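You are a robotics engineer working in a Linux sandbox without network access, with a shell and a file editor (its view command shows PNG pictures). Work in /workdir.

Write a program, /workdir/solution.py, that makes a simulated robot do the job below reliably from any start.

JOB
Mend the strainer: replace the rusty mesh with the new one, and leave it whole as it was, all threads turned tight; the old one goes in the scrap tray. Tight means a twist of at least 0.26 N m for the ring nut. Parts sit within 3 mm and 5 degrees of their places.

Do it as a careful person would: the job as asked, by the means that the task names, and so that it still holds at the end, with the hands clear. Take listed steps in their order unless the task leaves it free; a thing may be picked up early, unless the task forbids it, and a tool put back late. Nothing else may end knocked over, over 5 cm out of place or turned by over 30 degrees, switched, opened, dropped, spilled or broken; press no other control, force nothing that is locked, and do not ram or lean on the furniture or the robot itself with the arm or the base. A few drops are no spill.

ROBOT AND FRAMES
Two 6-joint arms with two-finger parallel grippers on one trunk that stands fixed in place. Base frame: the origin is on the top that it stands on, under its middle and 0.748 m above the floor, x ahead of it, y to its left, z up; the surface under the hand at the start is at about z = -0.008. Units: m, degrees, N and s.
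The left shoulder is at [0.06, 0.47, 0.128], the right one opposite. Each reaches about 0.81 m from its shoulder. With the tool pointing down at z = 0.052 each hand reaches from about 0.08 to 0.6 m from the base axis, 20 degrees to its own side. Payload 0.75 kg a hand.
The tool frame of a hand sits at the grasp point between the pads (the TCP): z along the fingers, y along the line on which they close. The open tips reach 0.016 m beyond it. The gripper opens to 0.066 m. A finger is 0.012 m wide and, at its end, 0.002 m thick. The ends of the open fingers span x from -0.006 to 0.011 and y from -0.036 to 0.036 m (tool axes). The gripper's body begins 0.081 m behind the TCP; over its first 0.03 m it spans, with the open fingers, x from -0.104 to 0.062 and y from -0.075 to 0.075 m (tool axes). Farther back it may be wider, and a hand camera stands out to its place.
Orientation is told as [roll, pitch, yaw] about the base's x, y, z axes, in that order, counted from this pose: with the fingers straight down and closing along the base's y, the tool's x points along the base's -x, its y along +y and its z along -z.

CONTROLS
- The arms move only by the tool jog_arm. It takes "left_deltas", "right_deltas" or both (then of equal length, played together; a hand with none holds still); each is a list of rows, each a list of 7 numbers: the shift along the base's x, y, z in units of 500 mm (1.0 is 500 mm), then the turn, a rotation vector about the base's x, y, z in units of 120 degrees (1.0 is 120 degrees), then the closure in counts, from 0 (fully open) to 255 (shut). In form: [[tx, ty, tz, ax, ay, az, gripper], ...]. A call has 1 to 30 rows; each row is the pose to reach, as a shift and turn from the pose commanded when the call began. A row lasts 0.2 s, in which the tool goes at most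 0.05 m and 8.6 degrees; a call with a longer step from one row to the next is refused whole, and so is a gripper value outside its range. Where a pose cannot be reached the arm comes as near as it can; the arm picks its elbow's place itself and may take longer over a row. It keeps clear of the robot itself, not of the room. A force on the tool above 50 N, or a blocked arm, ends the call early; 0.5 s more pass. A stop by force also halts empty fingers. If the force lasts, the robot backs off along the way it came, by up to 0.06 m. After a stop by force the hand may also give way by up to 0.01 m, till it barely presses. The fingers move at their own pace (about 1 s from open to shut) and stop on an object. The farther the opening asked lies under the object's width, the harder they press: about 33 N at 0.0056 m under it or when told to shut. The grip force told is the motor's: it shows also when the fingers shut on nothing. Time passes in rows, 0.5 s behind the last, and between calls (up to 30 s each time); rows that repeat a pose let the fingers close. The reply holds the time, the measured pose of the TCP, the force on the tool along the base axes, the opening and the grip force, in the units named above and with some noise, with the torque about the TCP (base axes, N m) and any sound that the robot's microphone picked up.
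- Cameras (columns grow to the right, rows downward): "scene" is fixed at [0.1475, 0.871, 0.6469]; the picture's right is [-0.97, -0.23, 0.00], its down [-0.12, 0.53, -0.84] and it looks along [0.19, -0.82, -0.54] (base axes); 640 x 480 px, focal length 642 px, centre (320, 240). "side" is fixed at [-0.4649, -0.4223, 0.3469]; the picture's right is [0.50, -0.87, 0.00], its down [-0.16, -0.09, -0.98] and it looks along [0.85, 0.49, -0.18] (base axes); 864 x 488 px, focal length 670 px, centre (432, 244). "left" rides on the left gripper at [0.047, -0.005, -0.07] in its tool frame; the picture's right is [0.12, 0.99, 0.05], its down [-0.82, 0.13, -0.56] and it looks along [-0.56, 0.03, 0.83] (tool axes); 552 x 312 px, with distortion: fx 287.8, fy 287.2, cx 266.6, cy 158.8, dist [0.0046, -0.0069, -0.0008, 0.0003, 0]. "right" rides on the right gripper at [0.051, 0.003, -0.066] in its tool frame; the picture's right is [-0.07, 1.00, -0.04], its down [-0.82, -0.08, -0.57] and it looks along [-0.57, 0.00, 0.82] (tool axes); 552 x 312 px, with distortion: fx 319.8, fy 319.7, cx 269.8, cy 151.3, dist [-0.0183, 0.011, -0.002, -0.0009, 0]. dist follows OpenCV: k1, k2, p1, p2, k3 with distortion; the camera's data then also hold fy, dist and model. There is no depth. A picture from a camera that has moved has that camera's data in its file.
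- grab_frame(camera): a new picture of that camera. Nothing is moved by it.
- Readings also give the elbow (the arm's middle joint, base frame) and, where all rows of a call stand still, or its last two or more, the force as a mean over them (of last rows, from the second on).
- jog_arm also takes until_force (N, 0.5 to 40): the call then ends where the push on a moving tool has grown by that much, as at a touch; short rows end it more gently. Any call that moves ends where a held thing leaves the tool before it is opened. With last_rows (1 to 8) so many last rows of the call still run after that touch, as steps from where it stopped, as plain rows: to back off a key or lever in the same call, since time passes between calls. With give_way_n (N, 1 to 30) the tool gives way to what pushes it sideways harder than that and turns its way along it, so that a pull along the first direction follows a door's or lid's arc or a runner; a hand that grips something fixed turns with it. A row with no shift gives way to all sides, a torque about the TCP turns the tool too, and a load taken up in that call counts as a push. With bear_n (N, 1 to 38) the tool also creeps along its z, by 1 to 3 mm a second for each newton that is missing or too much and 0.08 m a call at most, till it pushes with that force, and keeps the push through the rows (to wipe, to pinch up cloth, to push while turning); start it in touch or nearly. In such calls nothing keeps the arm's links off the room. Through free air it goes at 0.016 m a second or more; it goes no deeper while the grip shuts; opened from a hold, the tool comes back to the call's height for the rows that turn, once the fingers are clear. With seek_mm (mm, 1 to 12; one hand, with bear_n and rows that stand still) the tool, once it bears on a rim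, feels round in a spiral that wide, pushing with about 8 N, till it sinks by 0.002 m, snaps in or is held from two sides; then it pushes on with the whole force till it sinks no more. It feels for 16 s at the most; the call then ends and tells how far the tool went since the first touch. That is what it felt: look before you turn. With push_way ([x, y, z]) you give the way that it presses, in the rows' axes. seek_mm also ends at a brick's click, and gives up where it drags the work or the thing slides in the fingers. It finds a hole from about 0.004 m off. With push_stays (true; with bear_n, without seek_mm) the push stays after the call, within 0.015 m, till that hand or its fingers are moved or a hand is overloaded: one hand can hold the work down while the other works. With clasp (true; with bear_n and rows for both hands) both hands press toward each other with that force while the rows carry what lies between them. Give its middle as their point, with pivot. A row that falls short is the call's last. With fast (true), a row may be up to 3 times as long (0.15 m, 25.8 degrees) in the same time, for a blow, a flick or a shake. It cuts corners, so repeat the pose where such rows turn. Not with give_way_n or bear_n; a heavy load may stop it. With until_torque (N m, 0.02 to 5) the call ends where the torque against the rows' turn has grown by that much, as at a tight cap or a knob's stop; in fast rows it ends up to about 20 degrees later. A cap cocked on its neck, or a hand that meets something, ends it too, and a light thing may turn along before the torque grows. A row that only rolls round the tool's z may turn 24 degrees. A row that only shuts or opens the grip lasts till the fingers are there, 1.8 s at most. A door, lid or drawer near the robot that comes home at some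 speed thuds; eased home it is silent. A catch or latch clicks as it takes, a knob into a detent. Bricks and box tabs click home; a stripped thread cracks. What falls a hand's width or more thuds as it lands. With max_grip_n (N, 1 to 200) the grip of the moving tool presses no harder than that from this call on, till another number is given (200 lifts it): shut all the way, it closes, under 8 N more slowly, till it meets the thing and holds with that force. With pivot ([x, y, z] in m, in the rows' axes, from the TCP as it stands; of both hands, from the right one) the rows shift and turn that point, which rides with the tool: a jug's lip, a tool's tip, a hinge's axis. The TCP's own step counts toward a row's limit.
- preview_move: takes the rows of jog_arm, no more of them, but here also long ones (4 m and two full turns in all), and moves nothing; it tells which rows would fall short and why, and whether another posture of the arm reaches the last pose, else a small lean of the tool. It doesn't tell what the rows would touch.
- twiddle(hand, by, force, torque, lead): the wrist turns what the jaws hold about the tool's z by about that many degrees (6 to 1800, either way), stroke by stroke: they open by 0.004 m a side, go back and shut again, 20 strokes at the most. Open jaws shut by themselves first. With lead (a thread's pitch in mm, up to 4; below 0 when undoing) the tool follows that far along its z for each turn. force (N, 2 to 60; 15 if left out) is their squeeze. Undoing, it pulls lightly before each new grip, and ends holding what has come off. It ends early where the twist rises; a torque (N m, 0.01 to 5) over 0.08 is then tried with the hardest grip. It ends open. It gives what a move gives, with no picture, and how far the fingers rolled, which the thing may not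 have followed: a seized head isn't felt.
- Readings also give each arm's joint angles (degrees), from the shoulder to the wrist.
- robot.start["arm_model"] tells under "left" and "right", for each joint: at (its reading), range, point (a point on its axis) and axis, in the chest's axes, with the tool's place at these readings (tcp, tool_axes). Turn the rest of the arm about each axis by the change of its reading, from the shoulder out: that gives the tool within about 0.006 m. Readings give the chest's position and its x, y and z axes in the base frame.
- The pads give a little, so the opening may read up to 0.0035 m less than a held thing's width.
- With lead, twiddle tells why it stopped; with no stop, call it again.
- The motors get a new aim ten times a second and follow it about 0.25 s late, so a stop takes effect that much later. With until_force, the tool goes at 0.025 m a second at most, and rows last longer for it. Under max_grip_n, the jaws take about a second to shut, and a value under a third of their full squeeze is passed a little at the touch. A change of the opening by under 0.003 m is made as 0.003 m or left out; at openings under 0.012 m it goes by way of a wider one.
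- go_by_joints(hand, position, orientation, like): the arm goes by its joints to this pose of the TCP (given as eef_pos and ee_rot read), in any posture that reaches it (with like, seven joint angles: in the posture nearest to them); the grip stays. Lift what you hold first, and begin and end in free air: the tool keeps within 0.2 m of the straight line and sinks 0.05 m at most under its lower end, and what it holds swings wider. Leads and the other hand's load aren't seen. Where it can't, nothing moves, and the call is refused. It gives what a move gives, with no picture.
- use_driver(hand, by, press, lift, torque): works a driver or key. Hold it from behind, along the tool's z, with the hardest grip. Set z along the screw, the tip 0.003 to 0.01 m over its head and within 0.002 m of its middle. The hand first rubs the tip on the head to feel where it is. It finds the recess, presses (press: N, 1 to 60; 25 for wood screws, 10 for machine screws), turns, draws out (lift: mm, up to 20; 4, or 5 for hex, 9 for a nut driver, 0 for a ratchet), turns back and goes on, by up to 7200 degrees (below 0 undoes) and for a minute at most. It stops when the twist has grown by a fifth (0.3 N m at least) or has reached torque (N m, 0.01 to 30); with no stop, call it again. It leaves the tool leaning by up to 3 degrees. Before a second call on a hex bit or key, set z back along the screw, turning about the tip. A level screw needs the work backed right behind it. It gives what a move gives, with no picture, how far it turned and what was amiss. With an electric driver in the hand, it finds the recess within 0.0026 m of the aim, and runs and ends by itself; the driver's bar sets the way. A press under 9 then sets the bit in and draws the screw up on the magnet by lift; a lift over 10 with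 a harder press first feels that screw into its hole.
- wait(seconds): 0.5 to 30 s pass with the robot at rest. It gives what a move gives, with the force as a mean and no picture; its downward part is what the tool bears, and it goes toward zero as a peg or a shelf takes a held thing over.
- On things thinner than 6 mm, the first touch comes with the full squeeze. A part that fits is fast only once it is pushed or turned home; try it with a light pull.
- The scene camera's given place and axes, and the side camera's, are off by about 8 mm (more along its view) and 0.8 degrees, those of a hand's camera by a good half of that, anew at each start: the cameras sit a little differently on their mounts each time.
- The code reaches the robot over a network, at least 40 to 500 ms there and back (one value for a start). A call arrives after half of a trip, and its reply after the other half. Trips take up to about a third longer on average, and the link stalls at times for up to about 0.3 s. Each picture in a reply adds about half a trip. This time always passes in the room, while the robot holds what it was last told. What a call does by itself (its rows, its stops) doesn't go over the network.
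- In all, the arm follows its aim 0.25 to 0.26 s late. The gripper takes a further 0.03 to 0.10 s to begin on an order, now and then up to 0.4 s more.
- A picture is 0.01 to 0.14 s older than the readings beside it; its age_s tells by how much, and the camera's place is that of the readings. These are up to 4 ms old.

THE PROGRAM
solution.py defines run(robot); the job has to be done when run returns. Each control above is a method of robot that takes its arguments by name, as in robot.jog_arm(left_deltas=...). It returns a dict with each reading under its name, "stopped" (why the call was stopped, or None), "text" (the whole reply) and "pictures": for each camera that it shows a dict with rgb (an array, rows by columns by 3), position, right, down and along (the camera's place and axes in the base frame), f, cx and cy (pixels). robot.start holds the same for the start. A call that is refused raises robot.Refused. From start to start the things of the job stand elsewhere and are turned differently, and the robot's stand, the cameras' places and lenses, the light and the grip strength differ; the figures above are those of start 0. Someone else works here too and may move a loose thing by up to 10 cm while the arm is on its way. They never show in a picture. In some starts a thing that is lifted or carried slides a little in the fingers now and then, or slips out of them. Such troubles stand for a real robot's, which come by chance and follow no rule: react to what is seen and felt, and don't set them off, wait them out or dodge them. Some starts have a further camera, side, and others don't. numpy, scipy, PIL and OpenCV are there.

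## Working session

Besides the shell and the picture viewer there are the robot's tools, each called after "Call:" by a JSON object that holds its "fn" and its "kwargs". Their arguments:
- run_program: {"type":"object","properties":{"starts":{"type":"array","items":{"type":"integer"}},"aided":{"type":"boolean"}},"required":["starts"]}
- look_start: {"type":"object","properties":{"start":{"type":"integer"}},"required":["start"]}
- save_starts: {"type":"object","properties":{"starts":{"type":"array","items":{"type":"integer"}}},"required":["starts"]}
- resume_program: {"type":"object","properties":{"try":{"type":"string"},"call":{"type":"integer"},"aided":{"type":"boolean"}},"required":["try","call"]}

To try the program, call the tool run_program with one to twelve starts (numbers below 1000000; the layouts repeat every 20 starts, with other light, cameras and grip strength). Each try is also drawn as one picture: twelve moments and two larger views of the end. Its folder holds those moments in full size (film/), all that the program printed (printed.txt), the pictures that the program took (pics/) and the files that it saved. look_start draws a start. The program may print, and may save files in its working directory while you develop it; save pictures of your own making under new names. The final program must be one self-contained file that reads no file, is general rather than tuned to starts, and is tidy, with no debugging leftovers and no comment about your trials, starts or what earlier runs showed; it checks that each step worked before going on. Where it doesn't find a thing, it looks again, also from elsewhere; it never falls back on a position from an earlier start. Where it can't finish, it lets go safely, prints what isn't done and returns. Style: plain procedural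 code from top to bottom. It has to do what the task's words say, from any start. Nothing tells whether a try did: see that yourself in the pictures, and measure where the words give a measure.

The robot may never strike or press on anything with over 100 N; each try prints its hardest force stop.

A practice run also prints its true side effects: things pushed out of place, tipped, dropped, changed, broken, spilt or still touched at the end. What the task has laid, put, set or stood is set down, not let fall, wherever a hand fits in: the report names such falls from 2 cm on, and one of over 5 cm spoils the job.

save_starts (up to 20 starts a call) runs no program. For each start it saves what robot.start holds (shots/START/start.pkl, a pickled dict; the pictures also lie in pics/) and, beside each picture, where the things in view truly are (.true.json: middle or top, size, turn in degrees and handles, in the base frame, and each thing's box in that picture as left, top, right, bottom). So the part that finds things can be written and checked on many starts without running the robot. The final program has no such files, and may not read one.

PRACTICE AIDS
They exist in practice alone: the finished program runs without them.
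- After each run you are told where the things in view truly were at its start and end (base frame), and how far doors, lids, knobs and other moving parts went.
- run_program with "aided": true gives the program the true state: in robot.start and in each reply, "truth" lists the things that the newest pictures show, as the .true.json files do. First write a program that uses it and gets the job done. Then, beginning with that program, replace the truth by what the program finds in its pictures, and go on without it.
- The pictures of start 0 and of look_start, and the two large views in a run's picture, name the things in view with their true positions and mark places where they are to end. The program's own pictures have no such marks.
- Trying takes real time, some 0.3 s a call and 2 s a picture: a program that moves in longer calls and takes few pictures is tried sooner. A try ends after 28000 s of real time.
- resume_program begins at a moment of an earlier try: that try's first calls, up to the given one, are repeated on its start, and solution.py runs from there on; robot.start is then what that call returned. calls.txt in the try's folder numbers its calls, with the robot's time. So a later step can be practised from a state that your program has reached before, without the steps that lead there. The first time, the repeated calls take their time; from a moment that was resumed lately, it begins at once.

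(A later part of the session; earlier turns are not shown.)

View /tmp/m.png

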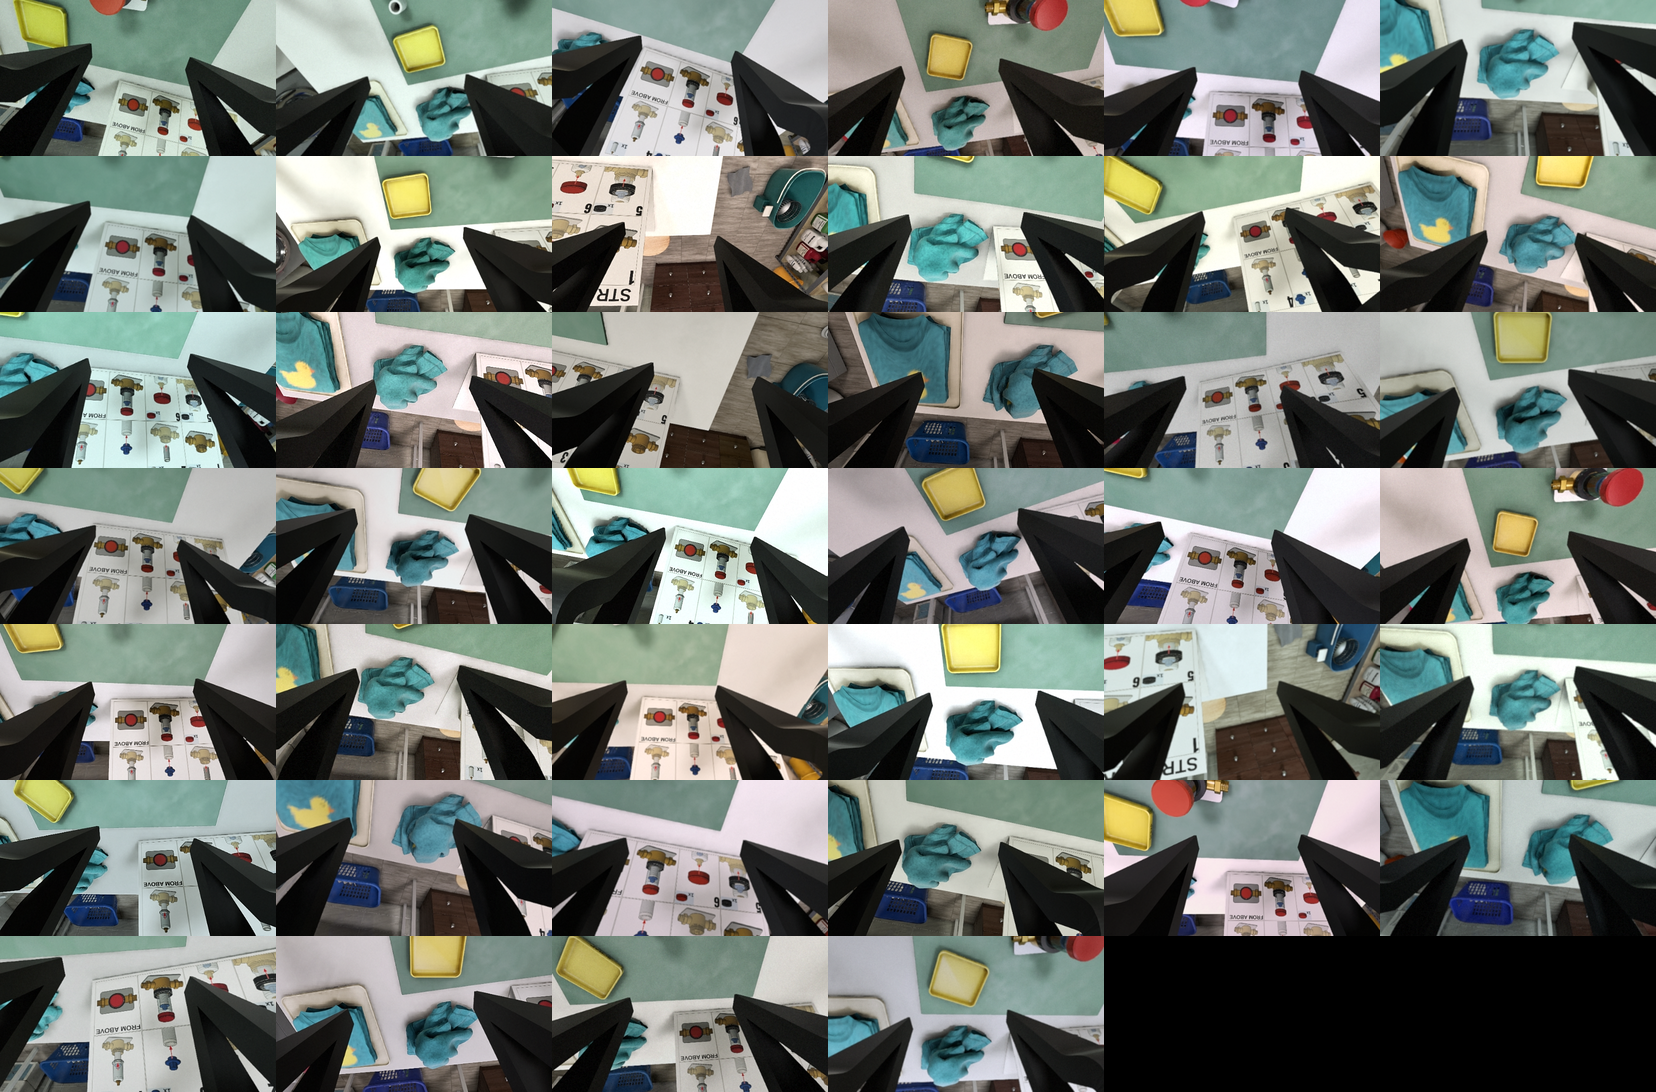

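```bash
cd /workdir; ls; cat v2/a_motion.py
```

```text
__pycache__
dev
mk.sh
mk2.sh
mont.py
pics
res.py
runs
shots
solution.py
start0
tab.py
v2
import types

import cv2
import numpy as np
from scipy.optimize import least_squares
from scipy.spatial.transform import Rotation

# Lengths are in millimetres and angles in degrees throughout.
HANDS = ("left", "right")
JOINTS = [0, 1, 3, 4, 5, 6]
DOWN = np.diag([-1.0, 1.0, -1.0])
UP = np.array([0.0, 0.0, 1.0])
WRIST_REACH = 597.0

# Lead of each joint's aim over its reading while the joint runs forward or backward.
LEAD_FORWARD = np.array([0.15, -0.25, 0.05, 0.1, 0.18, 0.2])
LEAD_BACKWARD = np.array([-0.15, -1.75, -0.75, -0.1, -0.14, -0.2])
LEAD_MIDDLE = (LEAD_FORWARD + LEAD_BACKWARD) / 2

S = types.SimpleNamespace()


class Trouble(Exception):
    """A step could not be done."""


# ---------------------------------------------------------------- geometry

def turn(vector):
    return Rotation.from_rotvec(vector, degrees=True).as_matrix()


def turn_of(matrix):
    return Rotation.from_matrix(matrix).as_rotvec(degrees=True)


def about_z(angle):
    return turn([0, 0, angle])


def norm(vector):
    return float(np.linalg.norm(vector))


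def wrap(angle, period=360):
    return (angle + period / 2) % period - period / 2


def bearing(vector):
    return float(np.degrees(np.arctan2(vector[1], vector[0])))


# ---------------------------------------------------------------- arm model

def arm_model(start, hand):
    data = start["arm_model"][hand]
    chest = np.array(start["chest position"])
    axes = np.array(data["axis"])[JOINTS]
    return types.SimpleNamespace(
        at=np.array(data["at"])[JOINTS],
        points=(np.array(data["point"])[JOINTS] + chest) * 1000,
        axes=axes / np.linalg.norm(axes, axis=1)[:, None],
        tcp=(np.array(data["tcp"]) + chest) * 1000,
        tool=Rotation.from_matrix(np.array(data["tool_axes"]).T).as_matrix())


def forward(hand, angles):
    """Tool place, tool axes and Jacobian (per radian) at these joint angles."""
    arm = S.arm[hand]
    R, t, axes, points = np.eye(3), np.zeros(3), [], []
    for axis, point, step in zip(arm.axes, arm.points, turn(arm.axes * (angles - arm.at)[:, None])):
        axes.append(R @ axis)
        points.append(R @ point + t)
        t, R = t + R @ (point - step @ point), R @ step
    p = R @ arm.tcp + t
    return p, R @ arm.tool, np.hstack([np.cross(axes, p - np.array(points)), axes]).T


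def inverse(hand, p, R, angles):
    angles = np.array(angles, float)
    weight = np.array([1, 1, 1, 1000, 1000, 1000.0])
    for _ in range(40):
        p0, R0, J = forward(hand, angles)
        error = np.r_[p - p0, np.radians(turn_of(R @ R0.T))] * weight
        if np.abs(error).max() < 0.005:
            break
        J = J * weight[:, None]
        step = np.degrees(np.linalg.solve(J.T @ J + np.eye(6), J.T @ error))
        angles += step * min(1, 15 / max(np.abs(step).max(), 1e-9))
    return angles


def shoulder(hand):
    return S.arm[hand].points[1]


def stretch(hand, p, R=DOWN):
    """Distance from the shoulder to the wrist with the tool at this pose."""
    arm = S.arm[hand]
    length = (arm.tcp - arm.points[4]) @ arm.tool[:, 2]
    return norm(p - length * R[:, 2] - shoulder(hand))


# ---------------------------------------------------------------- readings

def read_pose(hand):
    angles = S.reply[hand + "_ee_rot"]
    return np.array(S.reply[hand + "_eef_pos"]) * 1000, Rotation.from_euler("xyz", angles, degrees=True).as_matrix() @ DOWN


def read_joints(hand):
    return inverse(hand, *read_pose(hand), np.array(S.reply[hand + "_joint angles"])[JOINTS])


def place(hand):
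    return read_pose(hand)[0]


def opening(hand):
    return S.reply[hand + "_width"] * 1000


def support(hand):
    """Upward force on the tool."""
    return S.reply[hand + "_contact_force"][2]


def lean(hand, p):
    """Turn from the tool axes as read to the true ones; it swings with the arm."""
    swing = about_z(bearing(p - shoulder(hand)))
    return swing @ S.lean[hand] @ swing.T


def tool_axes(hand):
    p, R = read_pose(hand)
    return lean(hand, p) @ R


# ---------------------------------------------------------------- moving

def play(hand, poses, **options):
    """Aim the hand at these poses, one row each."""
    for first in range(0, len(poses), 30):
        p0, R0 = S.aim[hand]
        part = poses[first:first + 30]
        rows = [[*((p - p0) / 500).tolist(), *(turn_of(R @ R0.T) / 120).tolist(), S.closure[hand]] for p, R in part]
        S.reply = S.robot.jog_arm(**{hand + "_deltas": rows}, **options)
        S.aim[hand] = part[-1]
        if S.reply["stopped"]:
            S.aim[hand] = forward(hand, read_joints(hand) + LEAD_MIDDLE)[:2]
            return False
    return True


def lead(hand):
    angles = read_joints(hand)
    return inverse(hand, *S.aim[hand], angles) - angles


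def glide(hand, p, R, step=30.0, free=True):
    """Go straight to a pose (R: true axes), giving each joint the lead that its friction needs."""
    p = np.array(p, float)
    R = lean(hand, p).T @ R
    if stretch(hand, p, R) > WRIST_REACH:
        raise Trouble("a pose is out of reach")
    p0, R0 = read_pose(hand)
    swing = turn_of(R @ R0.T)
    count = int(max(1, np.ceil(norm(p - p0) / step), np.ceil(norm(swing) / 6)))
    path = [read_joints(hand)]
    for part in np.arange(1, count + 1) / count:
        path.append(inverse(hand, p0 + part * (p - p0), turn(part * swing) @ R0, path[-1]))
    extra = lead(hand)
    aims, mark = [], path[0]
    for before, angles in zip(path, path[1:]):
        run = angles - mark
        extra = np.where(run > 0.12, np.maximum(np.minimum(extra, LEAD_FORWARD + 0.5), LEAD_FORWARD), extra)
        extra = np.where(run < -0.12, np.minimum(np.maximum(extra, LEAD_BACKWARD - 0.5), LEAD_BACKWARD), extra)
        mark = np.where(np.abs(run) > 0.12, angles, mark)
        aims += [angles + extra] if aims else [before + extra, angles + extra]
    poses = [S.aim[hand]]
    for angles in aims:
        (pa, Ra), (pb, Rb, _) = poses[-1], forward(hand, angles)
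        swing = turn_of(Rb @ Ra.T)
        count = int(max(1, np.ceil(norm(pb - pa) / 48), np.ceil(norm(swing) / 8.3)))
        poses += [(pa + part * (pb - pa), turn(part * swing) @ Ra) for part in np.arange(1, count + 1) / count]
    done = play(hand, poses[1:])
    if done and free:
        angles, extra = read_joints(hand), lead(hand)
        run = path[-1] - path[max(0, len(path) - 3)]
        usual = np.where(run > 0, LEAD_FORWARD + 0.05, LEAD_BACKWARD - 0.05)
        extra = np.where(np.abs(run) > 1.5, (extra + usual) / 2, extra)
        extra = np.clip(extra, LEAD_BACKWARD - 0.7, LEAD_FORWARD + 0.5)
        S.aim[hand] = forward(hand, angles + extra)[:2]
    return done


def swing_to(hand, p, R, like):
    """Go to a pose (R: axes as read) by the joints, in the posture nearest to the given angles."""
    like = np.insert(inverse(hand, p, R, like), 2, 0)
    angles = Rotation.from_matrix(R @ DOWN).as_euler("xyz", degrees=True)
    S.reply = S.robot.go_by_joints(hand=hand, position=(p / 1000).tolist(), orientation=angles.tolist(), like=like.tolist())
    S.aim[hand] = p, R


def settle(hand, p, R, across=0.7, height=2.0, tries=6, step=30.0):
    """Glide until the reading is at the pose."""
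    for _ in range(tries):
        glide(hand, p, R, step)
        miss = place(hand) - p
        if norm(miss[:2]) < across and abs(miss[2]) < height and norm(turn_of(tool_axes(hand) @ R.T)) < 1.2:
            return True
    return False


def nudge(hand, shift, step=5.0, rest=0, **options):
    """Shift the aim, whatever the tool meets."""
    p, R = S.aim[hand]
    count = int(max(1, np.ceil(norm(shift) / step)))
    parts = [*(np.arange(1, count + 1) / count), *[1] * rest]
    return play(hand, [(p + part * np.array(shift, float), R) for part in parts], **options)


def slacken(hand, bias=0.0):
    """Put every joint's aim in its friction band: bias 0 is the middle, 1 ready to sink, -1 ready to rise."""
    extra = LEAD_MIDDLE + bias * np.array([0, 1, 0, 0, 0, 0]) * (LEAD_FORWARD - LEAD_MIDDLE)
    play(hand, [forward(hand, read_joints(hand) + extra)[:2]] * 2)


def grip(hand, closure, **options):
    S.closure[hand] = int(closure)
    nudge(hand, [0, 0, 0], rest=1, **options)
    return opening(hand)


def roll(hand, angle, step=20.0, rise=0.0, **options):
    """Turn the wrist alone; positive is anticlockwise seen from above."""
    p, R = S.aim[hand]
    count = int(np.ceil(abs(angle) / step))
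    return play(hand, [(p + part * rise * UP, turn(-R[:, 2] * angle * part) @ R)
                       for part in np.arange(1, count + 1) / count], **options)
```

```bash
cd /workdir; cat v2/b_vision.py; cat v2/c_shapes.py
```

```text
# ---------------------------------------------------------------- cameras

def camera_axes(picture):
    return Rotation.from_matrix(np.array([picture["right"], picture["down"], picture["along"]]).T).as_matrix()


def project(picture, points):
    """Pixels of points given in the camera's axes."""
    depth = np.maximum(points[..., 2], 1e-3)
    x, y = points[..., 0] / depth, points[..., 1] / depth
    k1, k2, p1, p2, k3 = picture.get("dist", np.zeros(5))
    r2 = np.minimum(x * x + y * y, 2.5)
    scale = 1 + k1 * r2 + k2 * r2 ** 2 + k3 * r2 ** 3
    x, y = (x * scale + 2 * p1 * x * y + p2 * (r2 + 2 * x * x), y * scale + p1 * (r2 + 2 * y * y) + 2 * p2 * x * y)
    return np.stack([picture["f"] * x + picture["cx"] - 0.5, picture.get("fy", picture["f"]) * y + picture["cy"] - 0.5], -1)


def profiles(image, pixels, normals, reach):
    """Slope of the image along a short line through each pixel."""
    offsets = np.arange(-reach - 1, reach + 1.01, 0.5)
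    spots = (pixels[:, None] + offsets[None, :, None] * normals[:, None]).astype(np.float32)
    values = cv2.remap(image, spots[..., 0], spots[..., 1], cv2.INTER_LINEAR, borderMode=cv2.BORDER_REPLICATE)
    return offsets[2:-2], (values[:, 4:] - values[:, :-4]) / 2


def peaks(offsets, slopes):
    index, rows = np.clip(slopes.argmax(1), 1, len(offsets) - 2), np.arange(len(slopes))
    a, b, c = slopes[rows, index - 1], slopes[rows, index], slopes[rows, index + 1]
    fine = np.clip(0.5 * (a - c) / np.minimum(a - 2 * b + c, -1e-6), -1, 1)
    return offsets[index] + 0.5 * fine, np.where((b >= a) & (b >= c), b, 0)


# Three edges of a finger in the tool's axes, and the part of each that the camera sees.
FINGER_EDGES = np.array([[[-17.96, 4.61, -30], [-0.83, -0.12, 17]],
                         [[-2, 0.01, 15.14], [8, 0.15, 15.44]],
                         [[7.93, 0.94, 17], [17.42, 21.69, -30]]])
FINGER_SPANS = [np.linspace(0, 0.93, 20), np.linspace(0.25, 0.75, 6), np.linspace(0.05, 0.8, 20)]
FINGER_OUTLINE = np.array([[-27, 7, -55], [-2, -0.3, 16.5], [8.6, -0.3, 16.5], [8.6, 1.5, 16.5],
                           [21, 29, -46], [21, 90, -46], [-27, 90, -55]])


def calibrate(hand, picture):
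    """Find how the hand's camera truly sits from the fingers in its picture."""
    p, R = read_pose(hand)
    spot, axes = R.T @ (np.array(picture["position"]) * 1000 - p), R.T @ camera_axes(picture)
    S.told_mount[hand] = spot, axes
    points, tangents = [], []
    for side in (-1, 1):
        for edge, span in zip(FINGER_EDGES, FINGER_SPANS):
            a, b = (edge + [0, opening(hand) / 2, 0]) * [1, side, 1]
            points.append(a + span[:, None] * (b - a))
            tangents.append(np.tile(side * (b - a) / norm(b - a), (len(span), 1)))
    points, tangents = np.vstack(points), np.vstack(tangents)
    image = np.log(cv2.GaussianBlur(picture["rgb"].astype(np.float32).mean(2), (0, 0), 0.7) + 40)

    def seen(x, where):
        return project(picture, (where - spot - x[:3]) @ (turn(x[3:]) @ axes))

    x, spread = np.zeros(6), np.array([4, 4, 4, 0.3, 0.3, 0.3])
    for reach in (30, 25, 18, 12, 8, 4, 3, 2, 2):
        pixels = seen(x, points)
        along = seen(x, points + 0.1 * tangents) - pixels
        normals = along[:, ::-1] * [1, -1] / np.linalg.norm(along, axis=1)[:, None]
        offset, strength = peaks(*profiles(image, pixels, normals, reach))
        good = (strength > 0.08) & (pixels > 4).all(1) & (pixels < np.array(image.shape[::-1]) - 5).all(1)
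        found = pixels + offset[:, None] * normals
        x = least_squares(lambda y: np.r_[((seen(y, points) - found) * normals).sum(1)[good] / max(0.5, reach / 5), y / spread],
                          x, loss="soft_l1").x
    S.mount[hand] = spot + x[:3], turn(x[3:]) @ axes


def make_view(hand, picture, width):
    """A hand camera's picture with the camera's place and axes, and where the fingers hide the scene."""
    told_spot, told_axes = S.told_mount[hand]
    spot, axes = S.mount[hand]
    R = camera_axes(picture) @ told_axes.T
    p = np.array(picture["position"]) * 1000 - R @ told_spot
    tool = lean(hand, p) @ R
    fingers = np.zeros(picture["rgb"].shape[:2], np.uint8)
    plain = {key: value for key, value in picture.items() if key != "dist"}
    for side in (-1, 1):
        outline = (FINGER_OUTLINE + [0, width / 2, 0]) * [1, side, 1]
        cv2.fillPoly(fingers, [np.round(project(plain, (outline - spot) @ axes)).astype(np.int32)], 1)
    return types.SimpleNamespace(
        hand=hand, picture=picture, tcp=p, tool=tool, eye=p + tool @ spot, axes=tool @ axes,
        hidden=cv2.dilate(fingers, np.ones((7, 7))) > 0,
        image=np.log(cv2.GaussianBlur(picture["rgb"].astype(np.float32), (0, 0), 0.8) + 50) * 150)


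def look(hand):
    return make_view(hand, S.robot.grab_frame(camera=hand)["pictures"][hand], opening(hand))


def pixels_of(view, points):
    return project(view.picture, (np.asarray(points, float) - view.eye) @ view.axes)


def rays_of(view, pixels):
    picture = view.picture
    matrix = np.array([[picture["f"], 0, picture["cx"]], [0, picture.get("fy", picture["f"]), picture["cy"]], [0, 0, 1.0]])
    flat = cv2.undistortPoints(np.asarray(pixels, float).reshape(-1, 1, 2) + 0.5, matrix,
                               np.array(picture.get("dist", np.zeros(5)), float)).reshape(-1, 2)
    return np.c_[flat, np.ones(len(flat))] @ view.axes.T


def spots_at(view, pixels, height):
    """Where the rays through these pixels meet a level plane."""
    rays = rays_of(view, pixels)
    return view.eye + rays * ((height - view.eye[2]) / np.minimum(rays[:, 2], -1e-3))[:, None]


# ---------------------------------------------------------------- edge models

def rim(radius, z, count=48):
    angles = np.arange(count) * 2 * np.pi / count
    return (np.c_[radius * np.cos(angles), radius * np.sin(angles), np.full(count, z)],
            np.c_[-np.sin(angles), np.cos(angles), np.zeros(count)])


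def segment(a, b, count):
    a, b = np.array(a, float), np.array(b, float)
    return np.linspace(a, b, count + 2)[1:-1], np.tile((b - a) / norm(b - a), (count, 1))


def flanks(radius, z0, z1, eye, count=8):
    """The two outline edges of an upright cylinder."""
    distance = norm(eye[:2])
    if distance < radius * 1.02:
        return []
    angles = np.arctan2(eye[1], eye[0]) + np.array([-1, 1]) * np.arccos(radius / distance)
    return [segment([x, y, z0], [x, y, z1], count) for x, y in zip(radius * np.cos(angles), radius * np.sin(angles))]


def covered(points, eye, solids, margin=0.15):
    """Which points lie behind one of these upright cylinders (radius, bottom, top)."""
    result, way = np.zeros(len(points), bool), eye - points
    way[:, 2] += 1e-9
    for radius, z0, z1 in solids:
        a, b = (z0 + margin - points[:, 2]) / way[:, 2], (z1 - margin - points[:, 2]) / way[:, 2]
        low, high = np.maximum(np.minimum(a, b), 0), np.minimum(np.maximum(a, b), 1)
        nearest = np.clip(-(points[:, :2] * way[:, :2]).sum(1) / (way[:, :2] ** 2).sum(1), low, high)
        result |= (low < high) & (np.linalg.norm(points[:, :2] + nearest[:, None] * way[:, :2], axis=1) < radius - margin)
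    return result


def join(curves):
    return np.vstack([points for points, _ in curves]), np.vstack([tangents for _, tangents in curves])


def head_edges(eye):
    """Foot plate, body and pipe ends of the head; its x runs along the pipes."""
    curves = [rim(26.8, 5.3, 40), *flanks(26.8, 5.3, 40, eye, 4)]
    for side in (-1, 1):
        curves += [segment([-45.5, side * 40, 5.3], [45.5, side * 40, 5.3], 20),
                   segment([side * 54.6, -31, 5.3], [side * 54.6, 31, 5.3], 16)]
    corner, tangents = rim(9.1, 5.3, 16)
    slanted = (np.abs(corner[:, :2]) > 0.1).all(1)
    curves.append((corner[slanted] + np.sign(corner[slanted]) * [45.5, 30.9, 0], tangents[slanted]))
    centre, lay, stand = np.array([0, 0, 24.7]), [1, 2, 0], [2, 0, 1]
    pipe_eye = (eye - centre)[lay]
    corners = np.radians(60 * np.arange(7))
    corners = np.c_[17 * np.cos(corners), 17 * np.sin(corners), np.zeros(7)]
    pipes = []
    for side in (-1, 1):
        pipes += [*flanks(12.75, side * 28, side * 40.6, pipe_eye, 4), *flanks(10.4, side * 52, side * 66, pipe_eye, 4),
                  rim(10.1, side * 66, 24)]
        for a, b in zip(corners, corners[1:]):
            pipes += [segment(a + side * 40.6 * UP, a + side * 52 * UP, 3),
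                      *[segment(a + side * x * UP, b + side * x * UP, 4) for x in (40.6, 52)]]
    points, tangents = join(curves + [(p[:, stand] + centre, t[:, stand]) for p, t in pipes])
    solids = [(12.75, -40.6, 40.6), (10.1, -66, 66), (14.7, 40.6, 52), (14.7, -52, -40.6)]
    keep = ~covered((points - centre)[:, lay], pipe_eye, solids, 0.05) & ~covered(points, eye, [(26.8, 5.3, 45)])
    return points[keep], tangents[keep]


def edges_of(stack, eye, others=()):
    """Visible edges of parts stacked on one axis, given as {name: height of its foot}."""
    curves, solids = [], []
    for name, foot in stack.items():
        shape = SHAPES[name]
        if name == "head":
            curves.append(head_edges(eye))
        curves += [rim(radius, foot + z, count) for radius, z, count in shape["rims"]]
        for radius, z0, z1, count in shape["flanks"]:
            curves += flanks(radius, foot + z0, foot + z1, eye, count)
        solids += [(radius, foot + z0, foot + z1) for radius, z0, z1 in shape["solids"]]
    points, tangents = join(curves)
    keep = ~covered(points, eye, solids)
    return points[keep], tangents[keep]


def track(view, stack, origin, axes, spread, pivot=0.0, search=True):
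    """Fit a stack's edges to the picture, from a guess with this spread (shift and turn, in the stack's axes)."""
    picture, spread, centre = view.picture, np.array(spread, float), pivot * UP
    height, width = view.hidden.shape

    def pose(x):
        R = axes @ turn(x[3:])
        return origin + axes @ (centre + x[:3]) - R @ centre, R

    def seen(x, points):
        p, R = pose(x)
        return pixels_of(view, points @ R.T + p)

    def measure(x, reach):
        p, R = pose(x)
        points, tangents = edges_of(stack, (view.eye - p) @ R)
        pixels = seen(x, points)
        keep = (pixels > 3).all(1) & (pixels < [width - 4, height - 4]).all(1)
        keep[keep] = ~view.hidden[pixels[keep, 1].astype(int), pixels[keep, 0].astype(int)]
        points, pixels = points[keep], pixels[keep]
        if len(points) < 12:
            return None
        along = seen(x, points + 0.05 * tangents[keep]) - pixels
        along /= np.linalg.norm(along, axis=1)[:, None] + 1e-12
        normals = along[:, ::-1] * [1, -1]
        lines = [profiles(view.image, pixels + side * along, normals, reach) for side in (-1.2, 0, 1.2)]
        J = np.array([((seen(x + step, points) - pixels) * normals).sum(1) * 100 for step in np.eye(6) / 100]).T
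        return lines[0][0], np.linalg.norm(sum(slopes for _, slopes in lines) / 3, axis=2), J

    x, lost = np.zeros(6), types.SimpleNamespace(origin=origin, axes=axes, match=0.0, count=0)
    if search:
        found = measure(x, 45)
        if found is None:
            return lost
        offsets, slopes, J = found
        merit = slopes / (slopes + 12)
        merit -= cv2.blur(merit, (25, 1))
        random, trials, rows = np.random.default_rng(0), np.zeros((1, 6)), np.arange(len(J))
        for count, blur, scale in ((6000, 5, 1), (3000, 3.6, 0.4), (2000, 2.4, 0.16), (1500, 1.6, 0.064)):
            soft = cv2.GaussianBlur(merit, (0, 1), sigmaX=blur, sigmaY=0.01)
            trials = trials[random.integers(len(trials), size=count)] + random.normal(size=(count, 6)) * spread * scale
            index = np.clip(np.round((trials @ J.T - offsets[0]) * 2).astype(int), 0, len(offsets) - 1)
            score = soft[rows, index].mean(1) - 0.001 * ((trials / spread) ** 2).sum(1)
            trials = trials[np.argsort(-score)[:count // 100]]
        x = trials[0]
    for reach in (3, 2.5, 2, 1.5):
        found = measure(x, reach)
        if found is None:
            return lost
        offsets, slopes, J = found
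        offset, strength = peaks(offsets, slopes)
        step, scale = np.zeros(6), reach / 4
        for _ in range(4):
            miss = J @ step - offset
            weight = (strength > 4) * strength / (strength + 8) / (scale ** 2 + miss ** 2) / 2
            step -= np.linalg.solve(J.T @ (J * weight[:, None]) + np.diag(spread ** -2), J.T @ (weight * miss) + (x + step) / spread ** 2)
        x = x + step
    p, R = pose(x)
    return types.SimpleNamespace(origin=p, axes=R, count=len(J), match=float(np.mean((strength > 4) & (np.abs(J @ step - offset) < 0.7))))


# Each part as rims (radius, height, points), flanks (radius, from, to, points) and opaque cylinders, from its foot up.
SHAPES = {
    "head": dict(rims=[], flanks=[], solids=[(22.5, 40, 56)]),
    "neck": dict(rims=[(20.1, 56.2, 48), (22.9, 56.4, 48), (26.8, 41.2, 40)], flanks=[], solids=[]),
    "post": dict(rims=[(6.7, 60.4, 24)], flanks=[], solids=[(8.2, 46, 58.5)]),
    "mesh": dict(rims=[(12.5, 54.5, 36), (8.6, 54, 28), (12.5, 0.3, 36)], flanks=[(12.5, 0, 55, 12)], solids=[(12.4, 0.3, 54)]),
    "plug": dict(rims=[(14.3, 10.8, 48), (6.5, 22.8, 16)], flanks=[], solids=[(14.3, 8, 10.8), (6.5, 10.8, 22.8)]),
    "bowl": dict(rims=[(9.1, 83.7, 36), (5.1, 94.2, 20), (3.7, 95.7, 20)], flanks=[(5.2, 85, 94, 5)],
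                 solids=[(9.1, 79.6, 83.7), (5, 83.7, 94.2), (17, 10, 76)]),
    "ring": dict(rims=[(28.4, 19.2, 72), (20.6, 19.2, 48), (28.4, 0.3, 48)], flanks=[], solids=[(28.4, 0.3, 19.2)]),
    "knob": dict(rims=[(24.1, 12.1, 48), (21.6, 16.2, 48), (24.1, -0.5, 48)], flanks=[(24.1, 0, 12, 4)],
                 solids=[(24.1, -0.5, 12.1), (21.6, 12.1, 16.2)]),
}
SEATS = {"head": 0, "neck": 0, "post": 0, "mesh": 46, "plug": 93, "bowl": 50, "ring": 46.8, "knob": 134}


def begin(robot):
    S.robot, S.reply = robot, robot.start
    S.arm = {hand: arm_model(robot.start, hand) for hand in HANDS}
    S.lean = {hand: np.eye(3) for hand in HANDS}
    S.closure = {hand: 0 for hand in HANDS}
    S.aim = {hand: forward(hand, read_joints(hand) + LEAD_FORWARD)[:2] for hand in HANDS}
    S.mount, S.told_mount, S.head, S.heading = {}, {}, {}, {}


def sight_head(hand, stack, spread=(2.5, 2.5, 1.5, 0.4, 0.4, 2), view=None):
    """Refresh the head's place and, as the head stands upright, the lean of the hand."""
    view = view or look(hand)
    fit = track(view, stack, S.head[hand], about_z(S.heading[hand]), spread, pivot=60)
    if fit.match > 0.35:
        level = turn(np.degrees(np.cross(fit.axes[:, 2], UP)))
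        swing = about_z(bearing(view.tcp - shoulder(hand)))
        S.lean[hand] = swing.T @ level @ swing @ S.lean[hand]
        S.head[hand] = view.tcp + level @ (fit.origin - view.tcp)
        S.heading[hand] = bearing(fit.axes[:, 0])
    return fit
```

```bash
cd /workdir; cat v2/dbg.py v2/xlib.py v2/x1.py v2/x2.py v2/x3.py; cat mk2.sh res.py v2/pre.py
```

```text
import pickle, copy
np.set_printoptions(suppress=True, precision=1, linewidth=200)
LOG = []
_look = look
def look(hand):
    r = S.robot.grab_frame(camera=hand)
    v = make_view(hand, r['pictures'][hand], opening(hand))
    LOG.append(dict(hand=hand, picture=v.picture, width=opening(hand), truth=r.get('truth'), reply={k: x for k, x in S.reply.items() if k not in ('pictures', 'truth', 'arm_model')}, tag=getattr(S, 'tag', ''),
                    state=copy.deepcopy({k: x for k, x in vars(S).items() if k not in ('robot', 'reply')})))
    return v
def thing(r, n):
    return [t for t in r['truth'] if t['name'] == n][0]
def rep(h, tag=''):
    r = S.reply; R = tool_axes(h)
    print(tag, 't', r['t'], place(h) - S.head.get(h, 0), Rotation.from_matrix(R @ DOWN).as_euler('xyz', degrees=True), 'F', r[h + '_contact_force'], 'T', r[h + '_ft_torque'], 'w', r[h + '_width'], 'g', r[h + '_gripper_force'], r['stopped'] or '', r.get('heard', ''))
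def peek(names, cams=('side',)):
    seen = set()
    for cam in cams:
        r = S.robot.grab_frame(camera=cam)
        for t in r['truth']:
            if any(n in t['name'] for n in names) and t['name'] not in seen: seen.add(t['name']); print('    T', t['name'], t['centre'], t['yaw'], t['tilt'], t['foot_top_z'])
def state():
    print('STATE', repr({k: getattr(S, k) for k in ('lean', 'head', 'heading', 'mount', 'told_mount')}).replace('array', 'np.array')) if 0 else None
def run(robot):
    try: main(robot)
    finally: pickle.dump(LOG, open('log.pkl', 'wb'))
def level(yaw=0): return about_z(yaw) @ DOWN
def at(h,z,dx=0,dy=0): return S.head[h]+[dx,dy,z]
def st(*n): return {k:SEATS[k] for k in ('head',)+n}
def servo(h,stack,z,R,n=2,tag=''):
    settle(h,at(h,z),R,across=1.5,tries=3)
    for i in range(n):
        f=sight_head(h,stack); e=place(h)-at(h,z); print('   servo',tag,z,e,round(f.match,2),f.count,turn_of(S.lean[h]))
        if norm(e[:2])<.9 and abs(e[2])<2: break
        settle(h,at(h,z),R)
def lower(h,z,f=6.5,d=2.5):
    slacken(h,1); o=[]
    while place(h)[2]>S.head[h][2]+z:
        nudge(h,[0,0,-d],rest=1); o.append('%.1f/%.1f/%.1f'%(S.aim[h][0][2]-place(h)[2],place(h)[2]-S.head[h][2],support(h)))
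        if support(h)>f: break
    print('  lower',*o); rep(h,'low')
def pull(h,mm,d=3):
    slacken(h,-1); o=[]
    for k in range(int(mm/d)):
        nudge(h,[0,0,d],rest=1); o.append('%.1f/%.1f/%.1f%s'%(S.aim[h][0][2]-place(h)[2],place(h)[2]-S.head[h][2],support(h),S.reply.get('heard','')))
    print('  pull',*o); rep(h,'pulled')
def put(h,dx,dy,z,zup,R):
    glide(h,np.r_[place(h)[:2],S.head[h][2]+zup],R,step=15); S.tag='carry'; look(h); glide(h,at(h,zup,dx,dy),R); glide(h,at(h,z+9,dx,dy),R); lower(h,z-12); S.tag='put'; look(h); slacken(h); p=place(h); grip(h,0); S.tag='letgo'; look(h)
    glide(h,p+[0,0,45],R,step=10); S.tag='putup'; look(h); glide(h,at(h,zup,dx,dy),R); S.tag='puthigh'; look(h); S.tag=''
    return p
def pick(h,stack,guess,zg,R,hover=35,**kw):
    o=np.array(guess,float); sp=(4,4,2,.5,.5,.01)
    for z in(zg+hover,zg+12,zg):
        settle(h,o+z*UP,R,across=1.2 if z>zg else .7); f=track(look(h),stack,o,np.eye(3),sp,pivot=zg-10); print('  pick',z,f.origin-o,f.axes[:,2]*57,round(f.match,2),f.count); o=f.origin; sp=(1.5,1.5,1,.3,.3,.01)
    if norm((place(h)-o)[:2])>1: settle(h,o+zg*UP,R)
    slacken(h); S.held=(tool_axes(h).T@(o-place(h)),tool_axes(h).T); grip(h,255,**kw); rep(h,'picked'); return o
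def inhand(h,stack,pivot,sp=(1.5,1.5,1.5,2,2,.01)):
    v=look(h); f=track(v,stack,v.tcp+v.tool@S.held[0],v.tool@S.held[1],sp,pivot=pivot)
    S.held=(v.tool.T@(f.origin-v.tcp),v.tool.T@f.axes); print('  inhand',S.held[0],S.held[1][:,2]*57,round(f.match,2),f.count); return v
def main(robot):
    begin(robot); h='left'; V=level()
    for k in HANDS: calibrate(k,robot.start['pictures'][k])
    hd=thing(robot.start,'strainer head'); S.head[h]=np.r_[hd['centre'][:2],hd['foot_top_z'][0]]*1000+[6,12,0]; S.heading[h]=hd['yaw']
    glide('right',[250,-250,200],V)
    glide(h,at(h,200,-50),V); f=sight_head(h,st('ring','bowl','knob'),(6,6,4,3,3,3)); print(f.match,turn_of(S.lean[h]),S.head)
    servo(h,st('ring','bowl','knob'),175,V); servo(h,st('ring','bowl','knob'),152,V)
    slacken(h); grip(h,255); rep(h); pull(h,15)
    print('KNOB',put(h,100,170,18,190,V))
    glide(h,at(h,175),V); servo(h,st('ring','bowl'),120,V); servo(h,st('ring','bowl'),77,V,3)
    slacken(h); roll(h,-170); rep(h)
    for k in range(5):
        grip(h,255); rep(h,'grip'); roll(h,270); rep(h); peek(['ring','head'])
        grip(h,0); roll(h,-270 if k<4 else -100)
    peek(['ring','head','bowl']); rep(h); look(h)
    glide(h,at(h,130),V,step=10); servo(h,st('bowl'),120,V); slacken(h); grip(h,255); rep(h,'bowl'); S.tag='bowlgrip'; look(h)
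    pull(h,24); peek(['ring','head','bowl','plug','rusty'])
    glide(h,at(h,160),V,step=5); rep(h); peek(['ring','head','bowl','plug','rusty'])
    glide(h,at(h,205),V,step=5); rep(h); peek(['ring','head','bowl','plug','rusty']); 
    print('BOWL',put(h,10,170,70,205,V)); peek(['ring','head','bowl','plug','rusty'],('scene',))
    S.tag='plug'
    glide(h,at(h,190,-40),V); look(h); servo(h,st(),150,V); servo(h,st(),120,V)
def main(robot):
    resume(robot); h='left'; V=level()
    slacken(h); grip(h,255); rep(h,'plug'); S.tag='pluggrip'; look(h)
    pull(h,15); peek(['head','plug','rusty'])
    print('PLUG',put(h,60,105,27,150,V)); peek(['plug'],('scene',))
    S.tag='mesh'; glide(h,at(h,150),V); servo(h,st('mesh'),130,V); servo(h,st('mesh'),100,V)
    slacken(h); grip(h,255); rep(h,'mesh'); S.tag='meshgrip'; look(h); pull(h,21); peek(['head','rusty'])
    glide(h,at(h,140),V,step=10); S.tag='meshup'; look(h); 
    print('MESH',put(h,110,20,54,140,V)); peek(['rusty'],('scene',))
    S.tag='neck'; glide(h,at(h,130,-30),V); sight_head(h,st()); servo(h,st(),110,V,1); servo(h,st(),80,V,1)
    glide(h,at(h,80,-30),V); sight_head(h,st()); glide(h,at(h,130,-30),V)
    d=(np.array(thing(robot.grab_frame(camera='side'),'new mesh')['centre'])-[.251,.031,0])*1000
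    S.tag='new'; glide(h,at(h,130,d[0]-30,d[1]),V); look(h); settle(h,at(h,90,d[0],d[1]),V); v=look(h)
    f=track(v,{'mesh':0},at(h,0,d[0],d[1]),np.eye(3),(4,4,2,1,1,.01),pivot=40); print(f.origin-S.head[h],f.axes[:,2]*57,f.match,d)
def main(robot):
    resume(robot); h='left'; V=level()
    RL=turn([-90,0,0])@DOWN; RR=turn([90,0,0])@DOWN
    for k in range(2): glide('left',np.array([190,55,215.]),RL); rep('left'); print(S.reply['left_joint angles'],lead('left'))
    for k in range(2): glide('right',np.array([165,-90,215.]),RR); rep('right'); print(S.reply['right_joint angles'],lead('right'))
    S.tag='hand'; look('left'); look('right'); peek(['plug','rusty'],('side','scene'))
    settle('right',np.array([175,-65,215.]),RR); look('right'); rep('right')
cat v2/a_motion.py v2/b_vision.py v2/c_shapes.py v2/dbg.py v2/state.py v2/xlib.py v2/$1.py > solution.py; python3 -m py_compile solution.py
import sys,glob,pickle,base64,os,zlib
run,i=sys.argv[1],int(sys.argv[2])
d=glob.glob('/workdir/runs/%s*'%run)[0]; L=pickle.load(open(d+'/log.pkl','rb'))
pics=sorted((os.path.basename(f) for f in glob.glob(d+'/pics/*.png') if not os.path.basename(f).startswith('000')),key=lambda f:int(f.split('_')[0]))
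g=[int(l.split()[0]) for l in open(d+'/calls.txt') if 'grab_frame' in l]; n=min(len(g),len(pics))
calls=[c for c,p in zip(g[-n:],pics[-n:]) if 'left' in p or 'right' in p][-len(L):]
l=L[i]; st=dict(l['state']); st['reply']=l['reply']
open('/workdir/v2/state.py','w').write("import base64,zlib\ndef resume(robot):\n    vars(S).update(pickle.loads(zlib.decompress(base64.b64decode(%r)))); S.robot=robot\n"%base64.b64encode(zlib.compress(pickle.dumps(st))).decode())
print(os.path.basename(d),'call',calls[i],l['tag'],len(calls),len(L))
import sys,glob,json,pickle
sys.path.insert(0,'/workdir')
for _f in('a_motion','b_vision','c_shapes'): exec(open('/workdir/v2/%s.py'%_f).read())
from mont import mont
np.set_printoptions(suppress=True,linewidth=200,precision=2)
def load(run): return pickle.load(open(glob.glob('/workdir/runs/%s*/log.pkl'%run)[0],'rb'))
def restore(L):
    import copy
    vars(S).update(copy.deepcopy(L['state'])); S.reply=L['reply']; return make_view(L['hand'],L['picture'],L['width'])
def big(rgb,s): return cv2.resize(rgb,None,fx=s,fy=s,interpolation=cv2.INTER_CUBIC)
def draw(im,uv,col,s,r=1):
    for u in np.reshape(uv,(-1,2)):
        if np.isfinite(u).all() and abs(u).max()<3000: cv2.circle(im,tuple(np.round(((u+.5)*s-.5)*8).astype(int)),int(8*r),col,-1,cv2.LINE_AA,3)
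def label(im,t): cv2.putText(im,str(t),(3,14),0,.5,(255,0,255),1,cv2.LINE_AA); return im
```

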